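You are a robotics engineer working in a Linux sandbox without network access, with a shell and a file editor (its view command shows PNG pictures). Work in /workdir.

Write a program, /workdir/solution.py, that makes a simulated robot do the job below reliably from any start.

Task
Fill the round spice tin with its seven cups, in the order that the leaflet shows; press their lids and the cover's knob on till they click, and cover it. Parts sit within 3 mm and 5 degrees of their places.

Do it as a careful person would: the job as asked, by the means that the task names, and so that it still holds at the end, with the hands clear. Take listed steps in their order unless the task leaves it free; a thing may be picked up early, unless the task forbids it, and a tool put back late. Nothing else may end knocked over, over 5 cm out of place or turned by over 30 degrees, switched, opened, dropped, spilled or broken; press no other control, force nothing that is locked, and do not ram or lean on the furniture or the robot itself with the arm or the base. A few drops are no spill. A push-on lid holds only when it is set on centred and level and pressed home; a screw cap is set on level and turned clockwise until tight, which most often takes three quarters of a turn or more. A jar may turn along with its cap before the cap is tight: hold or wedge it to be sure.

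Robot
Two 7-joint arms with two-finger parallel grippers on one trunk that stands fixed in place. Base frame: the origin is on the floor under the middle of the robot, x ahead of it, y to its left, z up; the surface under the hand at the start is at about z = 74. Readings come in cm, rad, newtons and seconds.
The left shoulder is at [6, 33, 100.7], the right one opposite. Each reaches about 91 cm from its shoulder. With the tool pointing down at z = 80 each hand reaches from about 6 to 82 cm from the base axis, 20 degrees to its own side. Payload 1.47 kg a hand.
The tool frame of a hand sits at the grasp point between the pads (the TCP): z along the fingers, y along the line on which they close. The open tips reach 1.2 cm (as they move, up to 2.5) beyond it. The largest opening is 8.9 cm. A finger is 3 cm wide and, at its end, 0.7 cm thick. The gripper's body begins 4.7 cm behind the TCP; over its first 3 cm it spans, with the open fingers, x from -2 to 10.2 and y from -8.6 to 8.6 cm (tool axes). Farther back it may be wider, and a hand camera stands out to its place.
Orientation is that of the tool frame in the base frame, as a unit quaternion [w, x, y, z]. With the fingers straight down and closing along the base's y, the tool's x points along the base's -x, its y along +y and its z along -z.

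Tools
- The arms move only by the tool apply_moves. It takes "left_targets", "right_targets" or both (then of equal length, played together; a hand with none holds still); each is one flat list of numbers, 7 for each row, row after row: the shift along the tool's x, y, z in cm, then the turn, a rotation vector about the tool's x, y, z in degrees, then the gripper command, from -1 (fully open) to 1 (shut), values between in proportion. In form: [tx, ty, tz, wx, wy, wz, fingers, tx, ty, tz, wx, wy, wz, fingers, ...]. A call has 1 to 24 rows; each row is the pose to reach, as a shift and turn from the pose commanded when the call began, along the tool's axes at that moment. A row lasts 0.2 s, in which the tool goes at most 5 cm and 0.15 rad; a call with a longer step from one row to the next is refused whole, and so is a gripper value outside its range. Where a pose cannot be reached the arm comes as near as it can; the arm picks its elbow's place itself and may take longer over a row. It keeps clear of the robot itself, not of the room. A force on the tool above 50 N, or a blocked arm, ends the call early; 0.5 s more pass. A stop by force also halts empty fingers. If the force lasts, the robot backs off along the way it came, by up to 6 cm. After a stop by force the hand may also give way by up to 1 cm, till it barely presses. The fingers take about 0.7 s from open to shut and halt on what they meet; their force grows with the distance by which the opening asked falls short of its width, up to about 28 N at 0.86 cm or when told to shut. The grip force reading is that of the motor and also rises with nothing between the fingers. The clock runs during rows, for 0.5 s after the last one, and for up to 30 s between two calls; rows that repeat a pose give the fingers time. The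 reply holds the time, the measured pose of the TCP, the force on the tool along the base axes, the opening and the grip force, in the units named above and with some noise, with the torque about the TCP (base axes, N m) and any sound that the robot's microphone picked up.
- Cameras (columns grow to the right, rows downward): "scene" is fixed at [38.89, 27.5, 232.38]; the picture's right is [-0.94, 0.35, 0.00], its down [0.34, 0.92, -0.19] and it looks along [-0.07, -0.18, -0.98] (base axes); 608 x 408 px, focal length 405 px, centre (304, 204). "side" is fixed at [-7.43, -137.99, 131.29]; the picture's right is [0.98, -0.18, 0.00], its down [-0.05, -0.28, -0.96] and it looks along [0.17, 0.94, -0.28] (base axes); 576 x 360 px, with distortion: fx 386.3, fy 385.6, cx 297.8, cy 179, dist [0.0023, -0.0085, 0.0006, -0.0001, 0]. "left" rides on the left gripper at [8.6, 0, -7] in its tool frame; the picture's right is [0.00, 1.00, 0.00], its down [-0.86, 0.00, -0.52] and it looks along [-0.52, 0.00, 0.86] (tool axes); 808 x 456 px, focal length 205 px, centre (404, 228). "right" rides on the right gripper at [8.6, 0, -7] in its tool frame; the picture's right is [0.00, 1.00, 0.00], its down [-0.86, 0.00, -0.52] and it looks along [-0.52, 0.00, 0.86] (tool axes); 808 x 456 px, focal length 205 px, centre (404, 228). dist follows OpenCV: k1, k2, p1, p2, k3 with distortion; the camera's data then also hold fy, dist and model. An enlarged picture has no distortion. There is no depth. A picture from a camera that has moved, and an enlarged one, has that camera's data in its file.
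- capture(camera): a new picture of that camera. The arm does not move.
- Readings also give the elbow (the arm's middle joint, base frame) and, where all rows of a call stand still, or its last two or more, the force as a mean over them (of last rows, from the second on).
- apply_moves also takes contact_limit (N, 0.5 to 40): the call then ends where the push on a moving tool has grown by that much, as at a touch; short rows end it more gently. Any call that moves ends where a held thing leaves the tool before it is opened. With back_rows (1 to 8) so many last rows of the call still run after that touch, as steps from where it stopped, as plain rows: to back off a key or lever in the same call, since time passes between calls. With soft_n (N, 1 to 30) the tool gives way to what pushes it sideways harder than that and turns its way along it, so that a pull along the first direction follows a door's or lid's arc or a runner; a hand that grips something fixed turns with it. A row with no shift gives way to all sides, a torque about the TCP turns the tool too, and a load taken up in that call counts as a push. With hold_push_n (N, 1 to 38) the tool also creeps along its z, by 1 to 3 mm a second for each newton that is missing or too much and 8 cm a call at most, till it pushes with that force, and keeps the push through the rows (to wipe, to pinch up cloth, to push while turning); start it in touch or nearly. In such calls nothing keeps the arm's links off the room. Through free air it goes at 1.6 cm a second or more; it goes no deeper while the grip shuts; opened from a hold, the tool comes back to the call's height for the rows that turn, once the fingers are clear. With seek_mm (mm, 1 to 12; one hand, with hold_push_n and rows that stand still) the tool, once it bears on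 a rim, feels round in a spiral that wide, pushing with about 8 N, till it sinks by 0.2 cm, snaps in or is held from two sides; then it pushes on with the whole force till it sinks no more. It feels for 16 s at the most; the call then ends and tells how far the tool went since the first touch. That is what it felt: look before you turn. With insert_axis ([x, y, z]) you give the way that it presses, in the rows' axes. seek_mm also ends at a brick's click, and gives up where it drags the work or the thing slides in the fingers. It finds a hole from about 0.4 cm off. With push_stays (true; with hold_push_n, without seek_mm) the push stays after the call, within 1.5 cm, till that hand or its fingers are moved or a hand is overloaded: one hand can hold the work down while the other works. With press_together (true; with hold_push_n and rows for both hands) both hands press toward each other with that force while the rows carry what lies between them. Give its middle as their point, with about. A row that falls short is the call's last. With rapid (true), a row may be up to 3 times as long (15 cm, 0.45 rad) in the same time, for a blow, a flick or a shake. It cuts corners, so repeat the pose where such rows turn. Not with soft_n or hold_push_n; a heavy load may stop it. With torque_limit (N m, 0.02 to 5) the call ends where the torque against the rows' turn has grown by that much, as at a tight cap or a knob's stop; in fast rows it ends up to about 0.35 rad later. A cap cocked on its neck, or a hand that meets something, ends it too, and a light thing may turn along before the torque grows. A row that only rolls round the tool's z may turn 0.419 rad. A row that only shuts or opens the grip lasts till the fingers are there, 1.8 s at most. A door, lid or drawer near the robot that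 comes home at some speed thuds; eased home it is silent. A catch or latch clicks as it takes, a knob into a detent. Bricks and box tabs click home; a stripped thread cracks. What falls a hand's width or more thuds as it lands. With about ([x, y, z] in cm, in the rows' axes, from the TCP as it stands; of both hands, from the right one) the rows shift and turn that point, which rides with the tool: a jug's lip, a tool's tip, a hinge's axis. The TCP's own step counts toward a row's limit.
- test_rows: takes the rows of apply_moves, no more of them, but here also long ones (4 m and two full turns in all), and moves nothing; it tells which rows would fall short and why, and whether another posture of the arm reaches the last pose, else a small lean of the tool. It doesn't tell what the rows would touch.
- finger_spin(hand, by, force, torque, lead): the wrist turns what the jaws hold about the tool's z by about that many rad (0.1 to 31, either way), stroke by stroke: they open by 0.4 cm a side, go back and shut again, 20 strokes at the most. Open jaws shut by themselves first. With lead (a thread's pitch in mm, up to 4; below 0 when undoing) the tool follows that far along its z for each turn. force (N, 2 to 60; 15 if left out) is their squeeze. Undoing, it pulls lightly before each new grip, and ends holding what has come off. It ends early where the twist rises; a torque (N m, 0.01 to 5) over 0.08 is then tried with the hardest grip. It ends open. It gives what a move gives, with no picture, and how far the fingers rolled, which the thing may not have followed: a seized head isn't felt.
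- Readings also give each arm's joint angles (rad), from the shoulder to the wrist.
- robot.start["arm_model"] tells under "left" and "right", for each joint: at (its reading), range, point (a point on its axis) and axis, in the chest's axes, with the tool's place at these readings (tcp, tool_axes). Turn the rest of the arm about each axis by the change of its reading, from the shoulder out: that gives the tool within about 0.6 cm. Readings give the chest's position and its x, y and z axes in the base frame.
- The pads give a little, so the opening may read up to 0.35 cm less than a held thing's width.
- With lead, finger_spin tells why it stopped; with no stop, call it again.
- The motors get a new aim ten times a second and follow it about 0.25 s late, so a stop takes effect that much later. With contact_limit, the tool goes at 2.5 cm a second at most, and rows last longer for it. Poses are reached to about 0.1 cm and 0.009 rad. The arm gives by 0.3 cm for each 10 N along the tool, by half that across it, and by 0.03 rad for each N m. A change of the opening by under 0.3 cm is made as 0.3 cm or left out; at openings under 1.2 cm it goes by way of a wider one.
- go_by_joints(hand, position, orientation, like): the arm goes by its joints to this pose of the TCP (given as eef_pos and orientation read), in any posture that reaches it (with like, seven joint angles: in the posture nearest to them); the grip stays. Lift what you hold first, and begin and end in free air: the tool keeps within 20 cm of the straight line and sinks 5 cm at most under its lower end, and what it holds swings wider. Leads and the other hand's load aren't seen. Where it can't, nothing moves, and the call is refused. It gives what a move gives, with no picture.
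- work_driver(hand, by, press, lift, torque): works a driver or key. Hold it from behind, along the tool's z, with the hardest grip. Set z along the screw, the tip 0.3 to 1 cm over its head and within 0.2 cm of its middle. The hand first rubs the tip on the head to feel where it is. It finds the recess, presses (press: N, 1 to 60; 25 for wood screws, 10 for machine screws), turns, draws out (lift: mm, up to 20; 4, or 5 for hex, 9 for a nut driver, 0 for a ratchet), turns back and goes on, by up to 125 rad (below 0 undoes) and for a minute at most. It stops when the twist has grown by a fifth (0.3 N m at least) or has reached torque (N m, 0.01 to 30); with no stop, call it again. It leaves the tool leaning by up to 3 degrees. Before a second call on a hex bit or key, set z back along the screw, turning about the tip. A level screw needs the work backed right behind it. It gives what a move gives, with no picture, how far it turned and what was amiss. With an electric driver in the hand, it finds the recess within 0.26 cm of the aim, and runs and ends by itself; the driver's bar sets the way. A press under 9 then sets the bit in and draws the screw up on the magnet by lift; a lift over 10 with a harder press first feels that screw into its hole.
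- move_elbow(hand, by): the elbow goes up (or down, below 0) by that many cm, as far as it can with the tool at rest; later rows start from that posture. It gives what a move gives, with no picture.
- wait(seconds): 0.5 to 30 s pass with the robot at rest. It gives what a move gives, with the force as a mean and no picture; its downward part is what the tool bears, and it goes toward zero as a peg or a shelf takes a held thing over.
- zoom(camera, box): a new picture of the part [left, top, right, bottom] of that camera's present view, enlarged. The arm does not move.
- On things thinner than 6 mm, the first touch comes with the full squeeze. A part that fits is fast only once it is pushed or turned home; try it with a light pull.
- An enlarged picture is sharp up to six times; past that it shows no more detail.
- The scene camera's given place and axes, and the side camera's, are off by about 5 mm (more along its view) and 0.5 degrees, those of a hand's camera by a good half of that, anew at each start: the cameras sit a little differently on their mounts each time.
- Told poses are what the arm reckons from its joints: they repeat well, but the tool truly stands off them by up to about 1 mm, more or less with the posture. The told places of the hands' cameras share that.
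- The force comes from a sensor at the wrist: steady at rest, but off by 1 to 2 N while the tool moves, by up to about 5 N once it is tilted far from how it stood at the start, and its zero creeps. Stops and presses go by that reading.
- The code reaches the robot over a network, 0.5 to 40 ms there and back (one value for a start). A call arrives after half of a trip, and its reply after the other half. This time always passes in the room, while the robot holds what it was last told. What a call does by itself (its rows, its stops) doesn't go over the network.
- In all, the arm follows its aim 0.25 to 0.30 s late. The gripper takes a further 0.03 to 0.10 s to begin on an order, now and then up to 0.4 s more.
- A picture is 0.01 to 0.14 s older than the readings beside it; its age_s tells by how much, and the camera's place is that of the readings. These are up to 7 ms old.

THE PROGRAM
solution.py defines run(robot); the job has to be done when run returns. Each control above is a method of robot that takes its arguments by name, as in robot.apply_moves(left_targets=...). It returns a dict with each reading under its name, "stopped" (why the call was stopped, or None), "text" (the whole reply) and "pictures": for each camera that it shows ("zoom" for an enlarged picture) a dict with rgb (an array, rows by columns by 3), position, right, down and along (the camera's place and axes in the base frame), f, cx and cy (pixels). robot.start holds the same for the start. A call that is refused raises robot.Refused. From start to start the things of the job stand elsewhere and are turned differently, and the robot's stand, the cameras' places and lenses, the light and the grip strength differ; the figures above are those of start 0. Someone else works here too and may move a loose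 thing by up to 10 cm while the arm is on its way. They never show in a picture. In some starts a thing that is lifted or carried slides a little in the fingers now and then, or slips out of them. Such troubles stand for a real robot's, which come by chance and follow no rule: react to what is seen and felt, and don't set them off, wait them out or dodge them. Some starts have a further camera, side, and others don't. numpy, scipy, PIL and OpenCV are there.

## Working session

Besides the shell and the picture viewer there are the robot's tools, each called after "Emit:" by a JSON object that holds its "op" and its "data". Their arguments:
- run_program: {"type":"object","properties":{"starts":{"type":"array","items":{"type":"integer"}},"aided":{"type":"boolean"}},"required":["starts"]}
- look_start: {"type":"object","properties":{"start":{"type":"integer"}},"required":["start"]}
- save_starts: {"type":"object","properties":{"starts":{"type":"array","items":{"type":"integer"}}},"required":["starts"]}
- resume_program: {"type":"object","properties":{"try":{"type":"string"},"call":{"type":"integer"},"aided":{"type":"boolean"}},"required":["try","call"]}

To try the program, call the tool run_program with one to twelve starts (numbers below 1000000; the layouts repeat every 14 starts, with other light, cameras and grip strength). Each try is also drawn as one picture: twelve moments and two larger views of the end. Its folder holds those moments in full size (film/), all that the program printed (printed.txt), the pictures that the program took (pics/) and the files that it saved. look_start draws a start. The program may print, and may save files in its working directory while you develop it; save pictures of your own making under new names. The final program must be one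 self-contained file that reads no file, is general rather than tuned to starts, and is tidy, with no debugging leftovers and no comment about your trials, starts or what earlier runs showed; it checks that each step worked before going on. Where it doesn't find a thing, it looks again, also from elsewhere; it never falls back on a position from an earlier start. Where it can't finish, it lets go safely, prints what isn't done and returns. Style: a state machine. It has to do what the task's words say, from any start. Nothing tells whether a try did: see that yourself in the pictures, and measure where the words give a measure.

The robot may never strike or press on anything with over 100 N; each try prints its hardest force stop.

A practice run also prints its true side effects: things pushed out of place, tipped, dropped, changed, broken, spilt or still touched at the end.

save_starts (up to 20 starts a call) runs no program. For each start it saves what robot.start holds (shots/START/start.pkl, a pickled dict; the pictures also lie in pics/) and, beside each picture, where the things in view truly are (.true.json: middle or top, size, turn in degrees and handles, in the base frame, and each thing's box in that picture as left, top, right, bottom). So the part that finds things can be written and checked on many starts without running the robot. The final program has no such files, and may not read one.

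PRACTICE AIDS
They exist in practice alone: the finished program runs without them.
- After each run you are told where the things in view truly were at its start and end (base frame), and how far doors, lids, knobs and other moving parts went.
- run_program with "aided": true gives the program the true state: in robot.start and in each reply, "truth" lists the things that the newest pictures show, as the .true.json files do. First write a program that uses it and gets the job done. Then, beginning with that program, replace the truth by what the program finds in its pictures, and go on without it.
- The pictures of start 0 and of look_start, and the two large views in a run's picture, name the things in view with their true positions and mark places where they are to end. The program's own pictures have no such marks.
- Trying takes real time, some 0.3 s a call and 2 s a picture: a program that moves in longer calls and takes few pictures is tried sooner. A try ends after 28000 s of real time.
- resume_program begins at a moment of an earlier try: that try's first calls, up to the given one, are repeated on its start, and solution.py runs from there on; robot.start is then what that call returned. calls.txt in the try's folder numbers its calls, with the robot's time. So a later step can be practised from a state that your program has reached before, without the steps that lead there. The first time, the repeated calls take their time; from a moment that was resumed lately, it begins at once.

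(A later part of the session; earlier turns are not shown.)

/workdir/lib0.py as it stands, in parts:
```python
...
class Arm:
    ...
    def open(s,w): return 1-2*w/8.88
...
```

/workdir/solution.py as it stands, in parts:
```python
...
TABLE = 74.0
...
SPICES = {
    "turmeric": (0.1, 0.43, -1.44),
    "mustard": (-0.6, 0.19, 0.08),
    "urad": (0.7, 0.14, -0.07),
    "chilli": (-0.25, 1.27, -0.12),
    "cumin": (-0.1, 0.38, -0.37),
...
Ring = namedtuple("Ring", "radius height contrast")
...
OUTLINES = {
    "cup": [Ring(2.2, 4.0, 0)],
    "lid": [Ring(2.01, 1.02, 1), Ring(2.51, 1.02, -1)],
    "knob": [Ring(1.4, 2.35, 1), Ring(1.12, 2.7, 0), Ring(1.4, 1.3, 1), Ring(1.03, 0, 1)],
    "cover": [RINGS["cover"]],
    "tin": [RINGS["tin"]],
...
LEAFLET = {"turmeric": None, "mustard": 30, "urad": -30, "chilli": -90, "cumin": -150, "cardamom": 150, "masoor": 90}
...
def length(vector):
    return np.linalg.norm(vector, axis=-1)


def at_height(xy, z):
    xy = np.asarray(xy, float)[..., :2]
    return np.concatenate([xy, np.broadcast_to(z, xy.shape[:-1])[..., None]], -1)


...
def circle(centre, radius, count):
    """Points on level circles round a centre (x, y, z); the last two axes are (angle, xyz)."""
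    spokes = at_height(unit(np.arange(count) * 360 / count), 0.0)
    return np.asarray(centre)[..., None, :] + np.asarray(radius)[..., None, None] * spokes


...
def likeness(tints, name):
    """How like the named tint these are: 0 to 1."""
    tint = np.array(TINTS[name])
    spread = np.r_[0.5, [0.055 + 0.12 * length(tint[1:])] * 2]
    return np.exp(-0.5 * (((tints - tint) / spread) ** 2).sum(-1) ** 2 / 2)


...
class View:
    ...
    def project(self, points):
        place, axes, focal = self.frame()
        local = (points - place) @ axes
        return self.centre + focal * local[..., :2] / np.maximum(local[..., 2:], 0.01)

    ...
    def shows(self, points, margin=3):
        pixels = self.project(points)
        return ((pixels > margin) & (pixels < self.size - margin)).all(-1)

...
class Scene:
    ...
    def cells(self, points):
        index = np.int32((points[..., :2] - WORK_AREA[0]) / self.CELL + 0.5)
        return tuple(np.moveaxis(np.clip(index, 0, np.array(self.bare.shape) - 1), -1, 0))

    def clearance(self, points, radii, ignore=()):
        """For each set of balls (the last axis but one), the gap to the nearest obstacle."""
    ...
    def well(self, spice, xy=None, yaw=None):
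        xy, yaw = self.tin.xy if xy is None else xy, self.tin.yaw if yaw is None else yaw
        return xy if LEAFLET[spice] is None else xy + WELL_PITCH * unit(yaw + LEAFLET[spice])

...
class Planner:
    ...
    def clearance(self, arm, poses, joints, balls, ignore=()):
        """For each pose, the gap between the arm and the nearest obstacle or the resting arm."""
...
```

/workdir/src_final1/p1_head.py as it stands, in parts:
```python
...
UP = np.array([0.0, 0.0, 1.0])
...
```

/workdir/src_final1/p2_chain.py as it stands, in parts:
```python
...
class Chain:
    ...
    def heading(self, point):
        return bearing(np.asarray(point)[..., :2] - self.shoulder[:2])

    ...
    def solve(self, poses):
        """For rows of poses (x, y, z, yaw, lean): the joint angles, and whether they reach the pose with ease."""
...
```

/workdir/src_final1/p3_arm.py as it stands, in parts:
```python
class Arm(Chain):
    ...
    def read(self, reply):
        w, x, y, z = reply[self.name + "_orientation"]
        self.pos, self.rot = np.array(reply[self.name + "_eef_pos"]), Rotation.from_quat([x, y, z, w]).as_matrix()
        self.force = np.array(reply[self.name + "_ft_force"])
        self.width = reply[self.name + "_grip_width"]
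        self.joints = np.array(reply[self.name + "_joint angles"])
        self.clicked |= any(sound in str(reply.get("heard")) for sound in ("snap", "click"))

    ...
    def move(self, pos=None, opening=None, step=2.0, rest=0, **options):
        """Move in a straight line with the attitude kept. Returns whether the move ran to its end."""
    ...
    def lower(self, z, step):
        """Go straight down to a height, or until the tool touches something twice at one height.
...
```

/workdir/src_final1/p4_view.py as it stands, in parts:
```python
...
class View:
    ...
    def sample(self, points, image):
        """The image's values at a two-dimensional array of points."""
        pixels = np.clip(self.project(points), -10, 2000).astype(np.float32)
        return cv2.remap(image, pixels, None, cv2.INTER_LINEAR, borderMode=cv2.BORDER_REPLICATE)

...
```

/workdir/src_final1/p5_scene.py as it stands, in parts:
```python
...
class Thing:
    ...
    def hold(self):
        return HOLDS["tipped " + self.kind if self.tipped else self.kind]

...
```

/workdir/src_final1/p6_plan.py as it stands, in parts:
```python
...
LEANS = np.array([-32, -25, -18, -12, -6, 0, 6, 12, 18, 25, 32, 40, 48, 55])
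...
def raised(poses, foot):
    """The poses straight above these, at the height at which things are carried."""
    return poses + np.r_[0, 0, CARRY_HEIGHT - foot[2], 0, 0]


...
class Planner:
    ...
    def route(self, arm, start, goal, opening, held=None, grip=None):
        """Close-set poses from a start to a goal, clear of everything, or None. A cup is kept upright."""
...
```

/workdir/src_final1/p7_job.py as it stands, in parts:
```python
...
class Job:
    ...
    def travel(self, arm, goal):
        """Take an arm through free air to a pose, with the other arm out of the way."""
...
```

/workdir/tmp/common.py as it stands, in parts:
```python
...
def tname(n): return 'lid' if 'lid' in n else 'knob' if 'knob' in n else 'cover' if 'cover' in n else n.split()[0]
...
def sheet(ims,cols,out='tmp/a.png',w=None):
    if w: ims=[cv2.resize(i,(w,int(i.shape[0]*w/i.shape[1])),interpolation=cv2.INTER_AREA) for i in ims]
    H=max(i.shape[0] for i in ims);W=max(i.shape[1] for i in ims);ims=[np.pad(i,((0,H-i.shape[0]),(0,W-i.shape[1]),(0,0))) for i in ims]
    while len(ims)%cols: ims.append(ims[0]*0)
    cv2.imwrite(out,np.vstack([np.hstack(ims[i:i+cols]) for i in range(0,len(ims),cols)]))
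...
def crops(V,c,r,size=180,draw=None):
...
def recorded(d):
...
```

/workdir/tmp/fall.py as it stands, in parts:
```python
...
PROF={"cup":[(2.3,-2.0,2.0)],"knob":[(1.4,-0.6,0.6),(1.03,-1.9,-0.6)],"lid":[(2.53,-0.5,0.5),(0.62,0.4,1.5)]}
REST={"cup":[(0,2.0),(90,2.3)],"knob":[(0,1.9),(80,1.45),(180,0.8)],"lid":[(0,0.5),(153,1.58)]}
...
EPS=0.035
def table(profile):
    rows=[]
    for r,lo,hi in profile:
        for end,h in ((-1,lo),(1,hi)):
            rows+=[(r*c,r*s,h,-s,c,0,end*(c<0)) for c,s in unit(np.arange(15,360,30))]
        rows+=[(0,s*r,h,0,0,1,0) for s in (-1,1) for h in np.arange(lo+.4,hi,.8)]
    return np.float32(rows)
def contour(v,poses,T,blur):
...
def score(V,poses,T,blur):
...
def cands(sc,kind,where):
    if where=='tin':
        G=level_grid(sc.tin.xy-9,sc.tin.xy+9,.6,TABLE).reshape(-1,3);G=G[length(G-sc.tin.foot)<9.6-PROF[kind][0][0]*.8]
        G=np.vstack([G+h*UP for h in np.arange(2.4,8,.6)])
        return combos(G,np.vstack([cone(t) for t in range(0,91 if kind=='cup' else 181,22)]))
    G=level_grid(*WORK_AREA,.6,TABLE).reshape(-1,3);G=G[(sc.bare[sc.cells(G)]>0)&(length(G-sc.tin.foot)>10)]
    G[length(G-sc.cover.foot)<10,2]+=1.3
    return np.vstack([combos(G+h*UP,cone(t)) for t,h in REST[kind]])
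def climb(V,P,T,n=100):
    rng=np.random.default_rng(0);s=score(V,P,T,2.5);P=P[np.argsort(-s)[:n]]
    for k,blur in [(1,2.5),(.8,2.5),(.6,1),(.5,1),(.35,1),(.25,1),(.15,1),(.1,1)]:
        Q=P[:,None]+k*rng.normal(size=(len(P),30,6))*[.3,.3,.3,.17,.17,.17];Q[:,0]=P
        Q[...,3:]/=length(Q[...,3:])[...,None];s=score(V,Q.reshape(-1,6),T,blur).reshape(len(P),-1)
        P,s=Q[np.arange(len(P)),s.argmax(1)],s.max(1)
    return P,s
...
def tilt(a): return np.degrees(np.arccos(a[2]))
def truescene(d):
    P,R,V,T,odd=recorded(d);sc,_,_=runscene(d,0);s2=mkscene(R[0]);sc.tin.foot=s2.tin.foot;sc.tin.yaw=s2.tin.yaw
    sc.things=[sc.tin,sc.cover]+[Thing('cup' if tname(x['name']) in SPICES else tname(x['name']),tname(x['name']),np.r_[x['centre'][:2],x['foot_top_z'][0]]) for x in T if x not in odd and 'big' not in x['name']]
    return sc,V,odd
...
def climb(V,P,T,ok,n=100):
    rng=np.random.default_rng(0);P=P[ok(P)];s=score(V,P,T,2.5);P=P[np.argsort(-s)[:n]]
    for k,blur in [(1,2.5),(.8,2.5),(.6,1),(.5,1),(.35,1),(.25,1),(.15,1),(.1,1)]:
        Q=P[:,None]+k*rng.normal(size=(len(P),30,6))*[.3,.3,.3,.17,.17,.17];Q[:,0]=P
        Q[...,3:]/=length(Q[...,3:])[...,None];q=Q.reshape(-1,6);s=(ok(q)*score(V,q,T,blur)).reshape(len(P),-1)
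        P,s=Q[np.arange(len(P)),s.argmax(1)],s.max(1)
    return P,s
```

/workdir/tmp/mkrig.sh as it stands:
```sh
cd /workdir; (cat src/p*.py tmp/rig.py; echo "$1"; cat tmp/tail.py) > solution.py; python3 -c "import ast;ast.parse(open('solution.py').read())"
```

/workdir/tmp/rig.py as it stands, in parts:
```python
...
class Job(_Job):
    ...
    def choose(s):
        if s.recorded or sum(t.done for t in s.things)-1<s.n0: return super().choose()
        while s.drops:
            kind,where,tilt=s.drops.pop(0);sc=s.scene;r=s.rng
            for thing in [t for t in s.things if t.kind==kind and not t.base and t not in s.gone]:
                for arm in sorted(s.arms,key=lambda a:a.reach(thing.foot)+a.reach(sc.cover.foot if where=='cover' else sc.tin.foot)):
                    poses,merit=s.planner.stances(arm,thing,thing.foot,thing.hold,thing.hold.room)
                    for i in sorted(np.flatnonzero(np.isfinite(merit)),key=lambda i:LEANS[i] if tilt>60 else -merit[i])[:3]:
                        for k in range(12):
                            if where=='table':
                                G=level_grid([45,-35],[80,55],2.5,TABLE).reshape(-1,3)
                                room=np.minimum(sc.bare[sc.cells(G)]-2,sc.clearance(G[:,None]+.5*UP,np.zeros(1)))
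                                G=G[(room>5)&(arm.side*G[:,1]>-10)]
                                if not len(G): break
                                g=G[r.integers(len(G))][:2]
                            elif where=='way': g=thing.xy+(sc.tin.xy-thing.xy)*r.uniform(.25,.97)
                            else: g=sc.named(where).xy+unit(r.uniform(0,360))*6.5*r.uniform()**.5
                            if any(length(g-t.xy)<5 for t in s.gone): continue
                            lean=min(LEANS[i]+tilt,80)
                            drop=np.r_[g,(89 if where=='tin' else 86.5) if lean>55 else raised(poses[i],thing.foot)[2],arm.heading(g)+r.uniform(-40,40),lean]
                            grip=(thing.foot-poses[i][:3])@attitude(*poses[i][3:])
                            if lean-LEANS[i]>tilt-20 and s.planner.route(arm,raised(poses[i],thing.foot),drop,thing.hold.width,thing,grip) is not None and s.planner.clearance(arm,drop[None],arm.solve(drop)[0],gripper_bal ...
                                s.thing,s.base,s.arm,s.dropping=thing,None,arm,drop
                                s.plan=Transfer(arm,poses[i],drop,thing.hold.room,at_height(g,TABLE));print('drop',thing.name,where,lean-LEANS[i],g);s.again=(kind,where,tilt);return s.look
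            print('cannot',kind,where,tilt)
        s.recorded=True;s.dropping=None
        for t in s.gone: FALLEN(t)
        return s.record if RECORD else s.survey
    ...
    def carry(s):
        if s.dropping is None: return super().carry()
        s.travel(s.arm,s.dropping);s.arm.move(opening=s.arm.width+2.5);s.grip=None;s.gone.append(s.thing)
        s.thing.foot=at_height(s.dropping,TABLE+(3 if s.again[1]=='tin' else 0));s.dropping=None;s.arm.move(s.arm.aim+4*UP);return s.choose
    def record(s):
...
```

View /workdir/tmp/a.png

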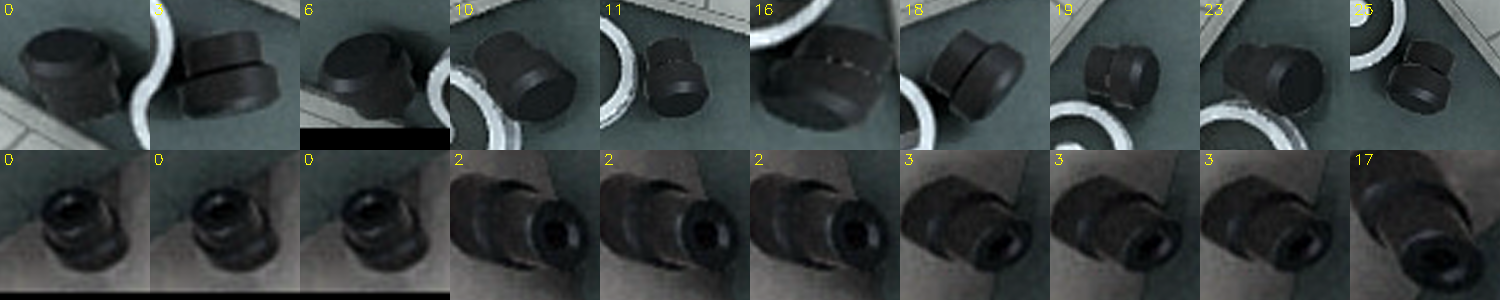

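```bash
cd /workdir && python3 - <<'E'
s=open('tmp/rig.py').read()
a=s.index("                            lean=min(LEANS[i]+tilt,80)");b=s.index("                            grip=(thing")
s=s[:a]+"""                            lean=min(LEANS[i]+tilt,78)
                            drop=np.r_[g,{'tin':84.5,'cover':80.5,'table':79}[where]+.15*k if lean>55 else raised(poses[i],thing.foot)[2],arm.heading(g)+r.uniform(-40,40),lean]
                            above=drop.copy();above[2]=max(drop[2],91 if lean>55 else 0);s.above=above
"""+s[b:]
s=s.replace("raised(poses[i],thing.foot),drop,thing.hold.width,thing,grip) is not None and","raised(poses[i],thing.foot),above,thing.hold.width,thing,grip) is not None and s.planner.route(arm,above,arm.rest_pose,7) is not None and arm.solve(drop)[1][0] and")
s=s.replace("[0]>.7:","[0]>.3:").replace("lean-LEANS[i]>tilt-20","lean-LEANS[i]>tilt-9").replace("for k in range(12):","for k in range(20):")
s=s.replace("s.travel(s.arm,s.dropping);s.arm.move(opening=s.arm.width+2.5)","s.travel(s.arm,s.above);s.arm.lower(s.dropping[2],.5);s.arm.move(opening=s.arm.width+(5.5 if s.thing.kind=='lid' else 2.5))")
s=s.replace("s.arm.move(s.arm.aim+4*UP);","s.arm.move(s.above[:3]+1*UP);")
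s+="""
def scenB(r): return int(r.integers(7,11)),[('lid','table',110),('lid','tin',110),('lid','tin',int(r.choice([20,50]))),('knob','tin',int(r.choice([0,30])))]
"""
open('tmp/rig.py','w').write(s)
E
sh tmp/mkrig.sh "RECORD=True;SCENARIO=scenB;FALLEN=lambda t:0" && echo ok
```

```text
ok
```

Emit:
{"op": "run_program", "data": {"starts": [1,5,9,11], "aided": true}}

```text
start 1: the program ran to its end; ended at 936 s after 619 calls; force stops 0; side effects: none; picture: runs/043_start1/film.png
truly, at the start (base frame, cm): turmeric cup middle [45.0, -6.7, 76.0], turned 20.0 degrees; chilli powder cup middle [75.8, -18.5, 76.0], turned 72.0 degrees; urad dal cup middle [35.3, -17.8, 76.0], turned 17.0 degrees; mustard seed cup middle [64.9, -18.2, 76.0], turned 69.0 degrees; masoor dal cup middle [88.7, -38.5, 76.0], turned -166.0 degrees; cardamom cup middle [67.3, -34.1, 76.0], turned 154.0 degrees; cumin cup middle [44.5, -23.5, 76.0], turned 130.0 degrees; big steel cover middle [78.6, 19.2, 75.2], turned 74.0 degrees; window cup lid middle [50.1, 8.3, 75.0], turned 104.0 degrees; window cup lid middle [40.5, 20.3, 75.0], turned -2.0 degrees; window cup lid middle [61.6, 32.4, 75.0], turned 106.0 degrees; window cup lid middle [67.0, -26.9, 75.0], turned 81.0 degrees; window cup lid middle [47.4, -15.6, 75.0], turned 87.0 degrees; window cup lid middle [55.0, -26.9, 75.0], turned 113.0 degrees; window cup lid middle [75.2, -37.3, 75.0], turned -171.0 degrees; black cover knob middle [86.9, -30.4, 75.4], turned 68.0 degrees
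truly, at the end (base frame, cm): turmeric cup middle [67.3, -1.4, 76.4], turned 13.0 degrees; chilli powder cup middle [66.2, -7.4, 76.4], turned 91.0 degrees; urad dal cup middle [72.1, -5.5, 76.4], turned 176.0 degrees; mustard seed cup middle [73.3, 0.6, 76.4], turned 82.0 degrees; masoor dal cup middle [68.6, 4.7, 76.4], turned -165.0 degrees; cardamom cup middle [62.7, 2.6, 76.4], turned 104.0 degrees; cumin cup middle [61.6, -3.4, 76.4], turned 123.0 degrees; big steel cover middle [78.6, 19.2, 75.2], turned 74.0 degrees; window cup lid middle [72.1, -5.5, 78.7], turned 83.0 degrees; window cup lid middle [67.3, -1.4, 78.7], turned -11.0 degrees; window cup lid middle [73.3, 0.6, 78.7], turned 80.0 degrees; window cup lid middle [75.4, -22.1, 75.0], turned -52.0 degrees; window cup lid middle [73.0, 4.2, 78.6], turned 140.0 degrees; window cup lid middle [74.2, -2.8, 79.6], turned 118.0 degrees; window cup lid middle [75.2, -37.3, 75.0], turned -171.0 degrees; black cover knob middle [63.5, -0.5, 79.1], turned 90.0 degrees
scenario 10 [('lid', 'table', 110), ('lid', 'tin', 110), ('lid', 'tin', 20), ('knob', 'tin', 0)]
[call 98] In approach: the urad is not to be seen where it was.
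drop lid table 110 [ 72.5 -17.5]
drop lid tin 110 [70.21  1.07]
drop lid tin 20 [73.21 -3.04]
drop knob tin 0 [61.32  0.07]
('window cup lid', (75.4, -22.1, 75.0)) 180
('window cup lid', (73.0, 4.2, 78.6)) 100
('window cup lid', (74.2, -2.8, 79.6)) 0
('black cover knob', (63.5, -0.5, 79.1)) 54
Not done: lid, lid, lid, lid, knob, cover.
calls 619 clock 936.2

start 5: the program ran to its end; ended at 666 s after 435 calls; force stops 0; side effects: none; picture: runs/043_start5/film.png
truly, at the start (base frame, cm): turmeric cup middle [74.2, -14.3, 76.0], turned 116.0 degrees; chilli powder cup middle [82.8, -17.7, 76.0], turned -45.0 degrees; urad dal cup middle [35.4, -9.5, 76.0], turned 133.0 degrees; mustard seed cup middle [45.3, 9.5, 76.0], turned 100.0 degrees; masoor dal cup middle [37.2, 3.4, 76.0], turned 143.0 degrees; cardamom cup middle [58.4, 3.6, 76.0], turned 78.0 degrees; cumin cup middle [55.2, -16.7, 76.0], turned 155.0 degrees; big steel cover middle [67.7, 39.2, 75.2], turned 89.0 degrees; window cup lid middle [62.0, 57.4, 75.0], turned 138.0 degrees; window cup lid middle [50.9, 34.2, 75.0], turned 92.0 degrees; window cup lid middle [34.8, 43.0, 75.0], turned -1.0 degrees; window cup lid middle [73.7, -0.6, 75.0], turned -31.0 degrees; window cup lid middle [44.7, -15.1, 75.0], turned 92.0 degrees; window cup lid middle [47.2, -0.9, 75.0], turned 37.0 degrees; window cup lid middle [55.8, -8.6, 75.0], turned 113.0 degrees; black cover knob middle [76.8, 9.9, 75.4], turned 19.0 degrees
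truly, at the end (base frame, cm): turmeric cup middle [60.2, 17.9, 76.4], turned 144.0 degrees; chilli powder cup middle [59.9, 11.6, 76.4], turned 61.0 degrees; urad dal cup middle [65.4, 14.4, 76.4], turned 144.0 degrees; mustard seed cup middle [65.7, 20.7, 76.4], turned 154.0 degrees; masoor dal cup middle [60.7, 24.0, 76.4], turned 93.0 degrees; cardamom cup middle [55.2, 21.1, 76.4], turned 101.0 degrees; cumin cup middle [54.9, 15.1, 76.4], turned -138.0 degrees; big steel cover middle [67.7, 39.2, 75.2], turned 89.0 degrees; window cup lid middle [62.0, 57.4, 75.0], turned 138.0 degrees; window cup lid middle [50.9, 34.2, 75.0], turned 92.0 degrees; window cup lid middle [34.8, 43.0, 75.0], turned -1.0 degrees; window cup lid middle [67.7, 17.9, 78.3], turned 60.0 degrees; window cup lid middle [44.7, -15.1, 75.0], turned 92.0 degrees; window cup lid middle [76.4, -9.8, 75.0], turned 176.0 degrees; window cup lid middle [59.0, 15.5, 79.4], turned 169.0 degrees; black cover knob middle [58.7, 21.0, 78.4], turned 165.0 degrees
scenario 7 [('lid', 'table', 110), ('lid', 'tin', 110), ('lid', 'tin', 20), ('knob', 'tin', 30)]
drop lid table 103 [77.5 -7.5]
drop lid tin 110 [66.53 18.26]
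drop lid tin 20 [58.23 16.73]
drop knob tin 30 [59.06 22.18]
('window cup lid', (67.7, 17.9, 78.3)) 116
('window cup lid', (76.4, -9.8, 75.0)) 180
('window cup lid', (59.0, 15.5, 79.4)) 0
('black cover knob', (58.7, 21.0, 78.4)) 9
Not done: lid, lid, lid, lid, lid, lid, lid, knob, cover.
calls 435 clock 666.4

start 9: the program ran to its end; ended at 663 s after 437 calls; force stops 0; side effects: none; picture: runs/043_start9/film.png
truly, at the start (base frame, cm): turmeric cup middle [39.7, 16.1, 76.0], turned 155.0 degrees; chilli powder cup middle [67.1, -1.1, 76.0], turned 98.0 degrees; urad dal cup middle [45.0, -10.4, 76.0], turned -31.0 degrees; mustard seed cup middle [44.2, -0.2, 76.0], turned -12.0 degrees; masoor dal cup middle [55.6, -18.6, 76.0], turned -90.0 degrees; cardamom cup middle [70.6, -22.1, 76.0], turned -82.0 degrees; cumin cup middle [35.0, -5.7, 76.0], turned 7.0 degrees; big steel cover middle [69.5, 42.6, 75.2], turned 86.0 degrees; window cup lid middle [47.8, 36.8, 75.0], turned 85.0 degrees; window cup lid middle [55.4, 52.1, 75.0], turned 3.0 degrees; window cup lid middle [40.0, 26.1, 75.0], turned -2.0 degrees; window cup lid middle [80.8, -19.7, 75.0], turned 179.0 degrees; window cup lid middle [55.9, -8.2, 75.0], turned -127.0 degrees; window cup lid middle [65.0, -9.1, 75.0], turned 58.0 degrees; window cup lid middle [75.1, -10.4, 75.0], turned 72.0 degrees; black cover knob middle [58.5, -0.2, 75.4], turned 82.0 degrees
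truly, at the end (base frame, cm): turmeric cup middle [61.5, 14.1, 76.4], turned 162.0 degrees; chilli powder cup middle [61.2, 7.8, 76.4], turned 128.0 degrees; urad dal cup middle [66.8, 10.8, 76.4], turned -32.0 degrees; mustard seed cup middle [67.0, 16.9, 76.4], turned 57.0 degrees; masoor dal cup middle [62.0, 20.4, 76.4], turned -126.0 degrees; cardamom cup middle [56.3, 17.5, 76.4], turned -142.0 degrees; cumin cup middle [56.0, 11.2, 76.4], turned -22.0 degrees; big steel cover middle [69.5, 42.6, 75.2], turned 86.0 degrees; window cup lid middle [47.8, 36.8, 75.0], turned 85.0 degrees; window cup lid middle [55.4, 52.1, 75.0], turned 3.0 degrees; window cup lid middle [66.4, 15.4, 78.9], turned 29.0 degrees; window cup lid middle [57.6, 8.5, 78.9], turned -150.0 degrees; window cup lid middle [69.8, -3.7, 75.0], turned -6.0 degrees; window cup lid middle [61.5, 14.1, 78.7], turned 74.0 degrees; window cup lid middle [75.1, -10.4, 75.0], turned 72.0 degrees; black cover knob middle [57.7, 14.4, 78.6], turned 157.0 degrees
scenario 8 [('lid', 'table', 110), ('lid', 'tin', 110), ('lid', 'tin', 20), ('knob', 'tin', 30)]
drop lid table 110 [70.  -2.5]
drop lid tin 110 [56.58 12.08]
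drop lid tin 20 [65.79 15.86]
drop knob tin 30 [59.66 18.23]
('window cup lid', (66.4, 15.4, 78.9)) 20
('window cup lid', (57.6, 8.5, 78.9)) 141
('window cup lid', (69.8, -3.7, 75.0)) 180
('black cover knob', (57.7, 14.4, 78.6)) 118
Not done: lid, lid, lid, lid, lid, lid, knob, cover.
calls 437 clock 662.8

start 11: the program ran to its end; ended at 602 s after 405 calls; force stops 0; side effects: none; picture: runs/043_start11/film.png
truly, at the start (base frame, cm): turmeric cup middle [74.2, -26.1, 76.0], turned 177.0 degrees; chilli powder cup middle [67.0, -7.0, 76.0], turned 80.0 degrees; urad dal cup middle [31.8, 6.9, 76.0], turned -16.0 degrees; mustard seed cup middle [42.8, 8.8, 76.0], turned -119.0 degrees; masoor dal cup middle [62.4, -24.8, 76.0], turned -81.0 degrees; cardamom cup middle [59.2, -13.1, 76.0], turned -178.0 degrees; cumin cup middle [39.4, -4.1, 76.0], turned 10.0 degrees; big steel cover middle [68.4, 33.4, 75.2], turned 89.0 degrees; window cup lid middle [49.9, 29.2, 75.0], turned -65.0 degrees; window cup lid middle [42.7, 38.0, 75.0], turned -84.0 degrees; window cup lid middle [43.9, 18.0, 75.0], turned 11.0 degrees; window cup lid middle [45.1, -16.3, 75.0], turned 11.0 degrees; window cup lid middle [82.5, -21.2, 75.0], turned -82.0 degrees; window cup lid middle [75.1, 0.5, 75.0], turned 88.0 degrees; window cup lid middle [67.6, -17.5, 75.0], turned -85.0 degrees; black cover knob middle [75.3, -16.7, 75.4], turned -120.0 degrees
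truly, at the end (base frame, cm): turmeric cup middle [60.2, 8.5, 76.4], turned -152.0 degrees; chilli powder cup middle [60.1, 2.2, 76.4], turned 118.0 degrees; urad dal cup middle [65.7, 5.2, 76.4], turned -17.0 degrees; mustard seed cup middle [65.7, 11.3, 76.4], turned -57.0 degrees; masoor dal cup middle [60.5, 14.6, 76.4], turned 0.0 degrees; cardamom cup middle [55.0, 11.7, 76.4], turned 179.0 degrees; cumin cup middle [54.9, 5.6, 76.4], turned -15.0 degrees; big steel cover middle [68.4, 33.4, 75.2], turned 89.0 degrees; window cup lid middle [64.7, 10.0, 79.4], turned -97.0 degrees; window cup lid middle [42.7, 38.0, 75.0], turned -84.0 degrees; window cup lid middle [65.8, 3.8, 80.5], turned -56.0 degrees; window cup lid middle [61.9, -12.4, 75.1], turned -115.0 degrees; window cup lid middle [82.5, -21.2, 75.0], turned -82.0 degrees; window cup lid middle [75.1, 0.5, 75.0], turned 88.0 degrees; window cup lid middle [67.6, -17.5, 75.0], turned -85.0 degrees; black cover knob middle [62.0, 5.3, 78.7], turned -45.0 degrees
scenario 7 [('lid', 'table', 110), ('lid', 'tin', 110), ('lid', 'tin', 50), ('knob', 'tin', 30)]
drop lid table 103 [ 62.5 -10. ]
drop lid tin 110 [65.34  6.51]
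drop lid tin 50 [62.32 12.68]
drop knob tin 30 [60.65  2.56]
('window cup lid', (64.7, 10.0, 79.4)) 0
('window cup lid', (65.8, 3.8, 80.5)) 29
('window cup lid', (61.9, -12.3, 75.1)) 152
('black cover knob', (62.0, 5.3, 78.7)) 56
('window cup lid', (61.9, -12.4, 75.1)) 152
Not done: lid, lid, lid, lid, lid, lid, lid, knob, cover.
calls 405 clock 602.0
```

```bash
cd /workdir && cp final_v1.py solution.py && cat >> tmp/fall.py <<'E'
PROF["knob"]=[(1.4,-0.6,0.7),(1.03,-1.9,-0.6)]
REST["lid"]=[(0,0.5),(153,1.58),(180,1.5)]
def extent(kind,c):
    s=np.sqrt(np.maximum(1-c*c,0));return np.max([r*s+e*c for r,*ends in PROF[kind] for e in ends],0)
def possible(sc,kind,c):
    least={'cup':1.2,'knob':.6,'lid':-.3}[kind]
    low=c[:,2]-extent(kind,-c[:,5])-TABLE
    tin,cover=length(c[:,:2]-sc.tin.xy),length(c[:,:2]-sc.cover.xy)
    rests=np.where(tin<9.6,c[:,2]>TABLE+2.2,low<np.where(cover<10,1.9,.5))&(low>np.where(tin<9.6,.2,-.4))
    return rests&(sc.clearance(c[:,None,:3],np.zeros(1),[sc.tin])>least)&(sc.bare[sc.cells(c)]>0.5)
def field(v,blur):
    key='f%g%s'%(blur,KIND=='knob')
    if not hasattr(v,key):
        im=v.colour
        if KIND=='knob': im=np.dstack([im,np.float32(likeness(v.tints-v.arm.table_tint,'black'))])
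        dx,dy=(cv2.Sobel(im,cv2.CV_32F,*o,scale=1/8) for o in ((1,0),(0,1)))
        xx,yy,xy=(t.mean(2) for t in (dx*dx,dy*dy,dx*dy))
        F=cv2.merge([yy-xx,-2*xy])/(xx+yy+EPS**2)[...,None]
        for p in MASK:
            if v.shows(p).any(): cv2.polylines(F,[np.int32(np.clip(v.project(p),-5000,5000).round())],True,0,5)
        setattr(v,key,cv2.GaussianBlur(F,(0,0),blur))
    return getattr(v,key)
def known(sc):
    out=[circle(t.foot+r.height*UP,r.radius,36) for t in sc.things for r in OUTLINES[t.kind]+([Ring(.62,2,0)] if t.kind=='lid' else [])]
    return out+[circle(at_height(sc.well(s),TABLE+2.1),2.5,36) for s in LEAFLET if not any(length(t.xy-sc.well(s))<1 for t in sc.things)]
E
cat > tmp/p3.py <<'E'
exec(open('/workdir/tmp/fall.py').read())
for d in sys.argv[1:]:
 sc,V,odd=truescene(d);base=list(sc.things);MASK=known(sc)
 print(d,[(tname(x['name']),x['centre'],x['tilt']) for x in odd])
 kindof=lambda x:'cup' if tname(x['name']) in SPICES else tname(x['name'])
 for KIND in PROF:
  kind=KIND;others=np.array([x['centre'] for x in odd if kindof(x)!=kind]+[[0,0,0]])
  t=time.time();T=table(PROF[kind]);C=np.vstack([cands(sc,kind,where) for where in ('tin','table')]);o=[]
  n=sum(kindof(x)==kind for x in odd)
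  if not n: continue
  C=C[possible(sc,kind,C)];C=C[np.argsort(-score(V,C,T,2.5))[:30000]]
  for k in range(n+1):
    P,s=climb(V,C,T,lambda c:possible(sc,kind,c)&(length(c[:,None,:3]-others).min(1)>3),200);i=s.argmax();others=np.vstack([others,P[i,:3]])
    o.append(f'{s[i]:.2f} #{np.flatnonzero(length(P[:,:3]-P[i,:3])<.5)[0]} {P[i,:3].round(1)} {tilt(P[i,3:]):.0f}'+'*'*any(length(P[i,:3]-x['centre'])<1.1 for x in odd))
  print(' ',kind,round(time.time()-t),' | '.join(o))
E
OMP_NUM_THREADS=1 python3 tmp/p3.py 042_start3 042_start8 042_start10 > tmp/o1.txt 2>&1 & OMP_NUM_THREADS=1 python3 tmp/p3.py 043_start1 043_start5 043_start9 043_start11 > tmp/o2.txt 2>&1; wait; cat tmp/o1.txt tmp/o2.txt
```

```text
042_start3 [('masoor', [65.6, 6.2, 80.1], 30), ('cardamom', [60.1, 3.6, 80.1], 59), ('cumin', [58.8, 35.1, 77.3], 0), ('lid', [72.3, 26.8, 76.3], 0), ('knob', [76.6, -2.4, 75.3], 76)]
  cup 10 0.37 #0 [58.8 35.1 77.3] 5* | 0.32 #0 [65.6  6.2 80.2] 30* | 0.31 #0 [60.1  3.6 80.1] 60* | 0.15 #2 [ 59.  -47.4  76.5] 3
  knob 16 0.32 #1 [ 49.1 -33.8  76.3] 33 | 0.29 #2 [ 49.  -46.6  76.3] 47
  lid 11 0.42 #0 [72.3 26.8 75.8] 1* | 0.27 #91 [ 58.7 -56.1  76. ] 124
042_start8 [('masoor', [70.2, 40.6, 77.3], 0), ('cardamom', [59.1, 18.0, 77.3], 57), ('cumin', [62.0, 12.2, 80.7], 90), ('lid', [82.8, -18.1, 75.1], 153)]
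  cup 9 0.44 #0 [70.1 40.4 77.1] 9* | 0.31 #0 [62.  12.2 80.8] 88* | 0.23 #17 [59.1 17.9 77.3] 60* | 0.21 #3 [71.8 43.  76.8] 70
  lid 10 0.59 #0 [ 82.7 -17.8  75.6] 149* | 0.29 #0 [ 69.8 -37.   75.2] 170
042_start10 [('chilli', [63.0, 11.5, 77.4], 125), ('urad', [58.8, 17.5, 78.4], 91), ('lid', [73.3, 37.3, 76.3], 0), ('knob', [49.4, 62.4, 75.4], 93)]
  cup 9 0.27 #0 [58.8 17.7 78.4] 88* | 0.16 #78 [62.9 11.5 77.5] 57* | 0.14 #8 [ 71.2 -36.5  76.3] 77
  knob 15 0.31 #0 [ 51.  -28.2  74.9] 157 | 0.24 #10 [49.3 61.2 76.4] 32
  lid 10 0.52 #0 [73.3 37.4 75.8] 1* | 0.31 #2 [ 70.2 -31.   75.2] 172
043_start1 [('lid', [75.4, -22.1, 75.0], 180), ('lid', [73.0, 4.2, 78.6], 100), ('lid', [74.2, -2.8, 79.6], 0), ('knob', [63.5, -0.5, 79.1], 54)]
  knob 13 0.31 #4 [ 49.6 -45.4  76.5] 47 | 0.28 #1 [ 48.5 -51.8  76.2] 52
  lid 14 0.57 #0 [ 75.4 -22.1  75.5] 175* | 0.35 #2 [74.1 -2.8 79.1] 2* | 0.29 #0 [ 68.2 -51.   75.2] 174 | 0.23 #0 [ 72.7 -49.4  76. ] 131
043_start5 [('lid', [67.7, 17.9, 78.3], 116), ('lid', [76.4, -9.8, 75.0], 180), ('lid', [59.0, 15.5, 79.4], 0), ('knob', [58.7, 21.0, 78.4], 9)]
  knob 13 0.33 #3 [ 67.5 -31.4  75.8] 20 | 0.35 #1 [ 48.4 -35.   76.4] 35
  lid 12 0.60 #0 [76.4 -9.7 75.6] 179* | 0.39 #0 [59.  15.6 78.9] 2* | 0.31 #0 [ 67.1 -31.4  75.2] 170 | 0.26 #139 [ 55.5 -44.7  75.9] 131
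043_start9 [('lid', [66.4, 15.4, 78.9], 20), ('lid', [57.6, 8.5, 78.9], 141), ('lid', [69.8, -3.7, 75.0], 180), ('knob', [57.7, 14.4, 78.6], 118)]
  knob 13 0.42 #0 [ 68.6 -34.7  75.9] 27 | 0.31 #2 [ 50.  -32.2  76.4] 39
  lid 13 0.62 #0 [69.8 -3.7 75.7] 178* | 0.41 #8 [66.6 15.7 78.6] 25* | 0.33 #36 [57.5  8.3 79.3] 140* | 0.32 #3 [ 69.1 -34.6  75.2] 153
043_start11 [('lid', [64.7, 10.0, 79.4], 0), ('lid', [65.8, 3.8, 80.5], 29), ('lid', [61.9, -12.4, 75.1], 152), ('knob', [62.0, 5.3, 78.7], 56)]
  knob 13 0.37 #2 [ 49.3 -38.2  76.3] 36 | 0.31 #0 [ 68.1 -40.6  75.8] 8
  lid 12 0.51 #0 [ 62.1 -12.5  75.6] 152* | 0.45 #0 [64.7 10.  78.8] 2* | 0.41 #0 [66.   3.6 80.1] 29* | 0.30 #1 [ 68.5 -40.2  75.2] 154
```

```bash
cd /workdir && cat >> tmp/fall.py <<'E'
_possible=possible
def possible(sc,kind,c): return _possible(sc,kind,c)&(sc.bare[sc.cells(c)]>1.3)
def core(v):
    key='core'+KIND
    if not hasattr(v,key):
        t=v.tints-v.arm.table_tint
        setattr(v,key,np.float32({'knob':lambda:likeness(t,'black'),'lid':lambda:likeness(t,'white'),'cup':lambda:1-likeness(t,'table')}[KIND]()))
    return getattr(v,key)
def parts(V,P,T,blur):
    tot,col,n=np.zeros(len(P)),np.zeros(len(P)),np.full(len(P),2.)
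    for v in V:
        s=v.shows(P[:,:3],10)
        if s.any(): tot[s]+=contour(v,P[s],T,blur);n+=s;col[s]+=v.sample((P[s,:3]+.5*P[s,3:]*(KIND=='lid'))[None],core(v))[0]
    return tot/n,col/n
def score(V,poses,T,blur):
    return np.concatenate([np.prod(parts(V,P,T,blur),0) for P in np.array_split(poses,len(poses)//4000+1)])
E
sed -i "s|o.append(f'{s\[i\]:.2f} |o.append(f'{s[i]:.2f}={np.ravel(parts(V,P[[i]],T,1))} |" tmp/p3.py
OMP_NUM_THREADS=1 python3 tmp/p3.py 042_start3 042_start8 042_start10 > tmp/o1.txt 2>&1 & OMP_NUM_THREADS=1 python3 tmp/p3.py 043_start1 043_start5 043_start9 043_start11 > tmp/o2.txt 2>&1; wait; cat tmp/o1.txt tmp/o2.txt
```

```text
042_start3 [('masoor', [65.6, 6.2, 80.1], 30), ('cardamom', [60.1, 3.6, 80.1], 59), ('cumin', [58.8, 35.1, 77.3], 0), ('lid', [72.3, 26.8, 76.3], 0), ('knob', [76.6, -2.4, 75.3], 76)]
  cup 11 0.30=[0.37 0.82] #0 [58.8 35.1 77.3] 4* | 0.28=[0.32 0.89] #0 [65.6  6.2 80.2] 30* | 0.28=[0.31 0.9 ] #0 [60.1  3.6 80.1] 60* | 0.11=[0.13 0.87] #0 [52.4  4.1 77. ] 21
  knob 17 0.17=[0.23 0.72] #0 [76.2 -2.6 75.6] 72* | 0.09=[0.14 0.65] #0 [ 51.  -60.4  75.4] 66
  lid 12 0.35=[0.42 0.83] #0 [72.4 26.8 75.9] 6* | 0.10=[0.12 0.85] #6 [75.3  1.9 75.9] 138
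042_start8 [('masoor', [70.2, 40.6, 77.3], 0), ('cardamom', [59.1, 18.0, 77.3], 57), ('cumin', [62.0, 12.2, 80.7], 90), ('lid', [82.8, -18.1, 75.1], 153)]
  cup 11 0.34=[0.44 0.78] #0 [70.1 40.4 77.2] 8* | 0.27=[0.31 0.89] #0 [62.  12.2 80.7] 92* | 0.21=[0.24 0.87] #2 [59.1 18.  77.2] 59* | 0.16=[0.2  0.78] #7 [71.8 43.  76.8] 109
  lid 12 0.48=[0.59 0.82] #0 [ 82.7 -17.8  75.7] 149* | 0.13=[0.17 0.74] #48 [80.8 37.3 75.7] 140
042_start10 [('chilli', [63.0, 11.5, 77.4], 125), ('urad', [58.8, 17.5, 78.4], 91), ('lid', [73.3, 37.3, 76.3], 0), ('knob', [49.4, 62.4, 75.4], 93)]
  cup 10 0.24=[0.27 0.87] #0 [58.8 17.6 78.4] 88* | 0.14=[0.16 0.86] #17 [63.  11.5 77.4] 57* | 0.11=[0.13 0.84] #7 [58.9 18.7 81.3] 75
  knob 16 0.08=[0.11 0.71] #76 [72.3 19.6 77.5] 83 | 0.07=[0.1  0.71] #0 [72.  19.  80.4] 81
  lid 11 0.38=[0.52 0.73] #0 [73.3 37.5 75.8] 2* | 0.10=[0.15 0.67] #15 [59.2 17.1 81.4] 92
043_start1 [('lid', [75.4, -22.1, 75.0], 180), ('lid', [73.0, 4.2, 78.6], 100), ('lid', [74.2, -2.8, 79.6], 0), ('knob', [63.5, -0.5, 79.1], 54)]
  knob 14 0.12=[0.15 0.81] #0 [63.4 -0.9 79.5] 50* | 0.09=[0.14 0.61] #6 [75.8 -3.  77.1] 163
  lid 15 0.48=[0.57 0.84] #0 [ 75.4 -22.1  75.5] 177* | 0.28=[0.34 0.84] #0 [74.1 -2.9 79.2] 1* | 0.15=[0.17 0.87] #0 [72.1  4.2 80.2] 65 | 0.10=[0.11 0.9 ] #6 [66.9 -1.6 79.5] 149
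043_start5 [('lid', [67.7, 17.9, 78.3], 116), ('lid', [76.4, -9.8, 75.0], 180), ('lid', [59.0, 15.5, 79.4], 0), ('knob', [58.7, 21.0, 78.4], 9)]
  knob 13 0.13=[0.16 0.78] #0 [58.5 21.1 78.4] 169* | 0.09=[0.13 0.72] #0 [68.5 17.4 81.4] 84
  lid 13 0.54=[0.6  0.89] #0 [76.4 -9.7 75.6] 179* | 0.34=[0.39 0.87] #0 [59.  15.6 79. ] 3* | 0.18=[0.25 0.72] #39 [68.  18.  78.9] 115* | 0.12=[0.14 0.82] #8 [67.4 17.7 82.1] 121
043_start9 [('lid', [66.4, 15.4, 78.9], 20), ('lid', [57.6, 8.5, 78.9], 141), ('lid', [69.8, -3.7, 75.0], 180), ('knob', [57.7, 14.4, 78.6], 118)]
  knob 14 0.11=[0.14 0.81] #11 [57.5 14.1 78.2] 114* | 0.10=[0.13 0.73] #0 [66.4 19.  79. ] 94
  lid 15 0.56=[0.62 0.9 ] #0 [69.8 -3.7 75.7] 177* | 0.34=[0.41 0.84] #0 [66.5 15.6 78.6] 22* | 0.25=[0.33 0.77] #0 [57.6  8.3 79.3] 139* | 0.12=[0.16 0.78] #3 [47.9 36.1 75.8] 142
043_start11 [('lid', [64.7, 10.0, 79.4], 0), ('lid', [65.8, 3.8, 80.5], 29), ('lid', [61.9, -12.4, 75.1], 152), ('knob', [62.0, 5.3, 78.7], 56)]
  knob 15 0.11=[0.12 0.87] #0 [62.1  4.7 78.4] 126* | 0.07=[0.12 0.55] #0 [67.  11.9 79.8] 79
  lid 14 0.46=[0.51 0.89] #0 [ 62.1 -12.5  75.6] 153* | 0.38=[0.44 0.85] #0 [64.7 10.  78.9] 3* | 0.37=[0.41 0.91] #0 [66.   3.6 80.1] 28* | 0.15=[0.19 0.76] #0 [43.  37.2 75.8] 134
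```

```bash
cd /workdir && cat > tmp/p2.py <<'E'
exec(open('/workdir/tmp/common.py').read())
ims=[]
for d in ('043_start1','043_start9','043_start11'):
    P,R,V,T,odd=recorded(d);c=np.array([x['centre'] for x in odd if 'knob' in x['name']][0])
    a=crops(V,c,4.5,150);ims+=[a[int(i)] for i in np.linspace(0,len(a)-1,10)]
    for v in V: v.rgb=np.dstack([likeness(v.tints-v.arm.table_tint,'black')*190]*3)
    a=crops(V,c,4.5,150);ims+=[a[int(i)] for i in np.linspace(0,len(a)-1,10)]
sheet(ims,10)
E
python3 tmp/p2.py
```

```text
(no output)
```

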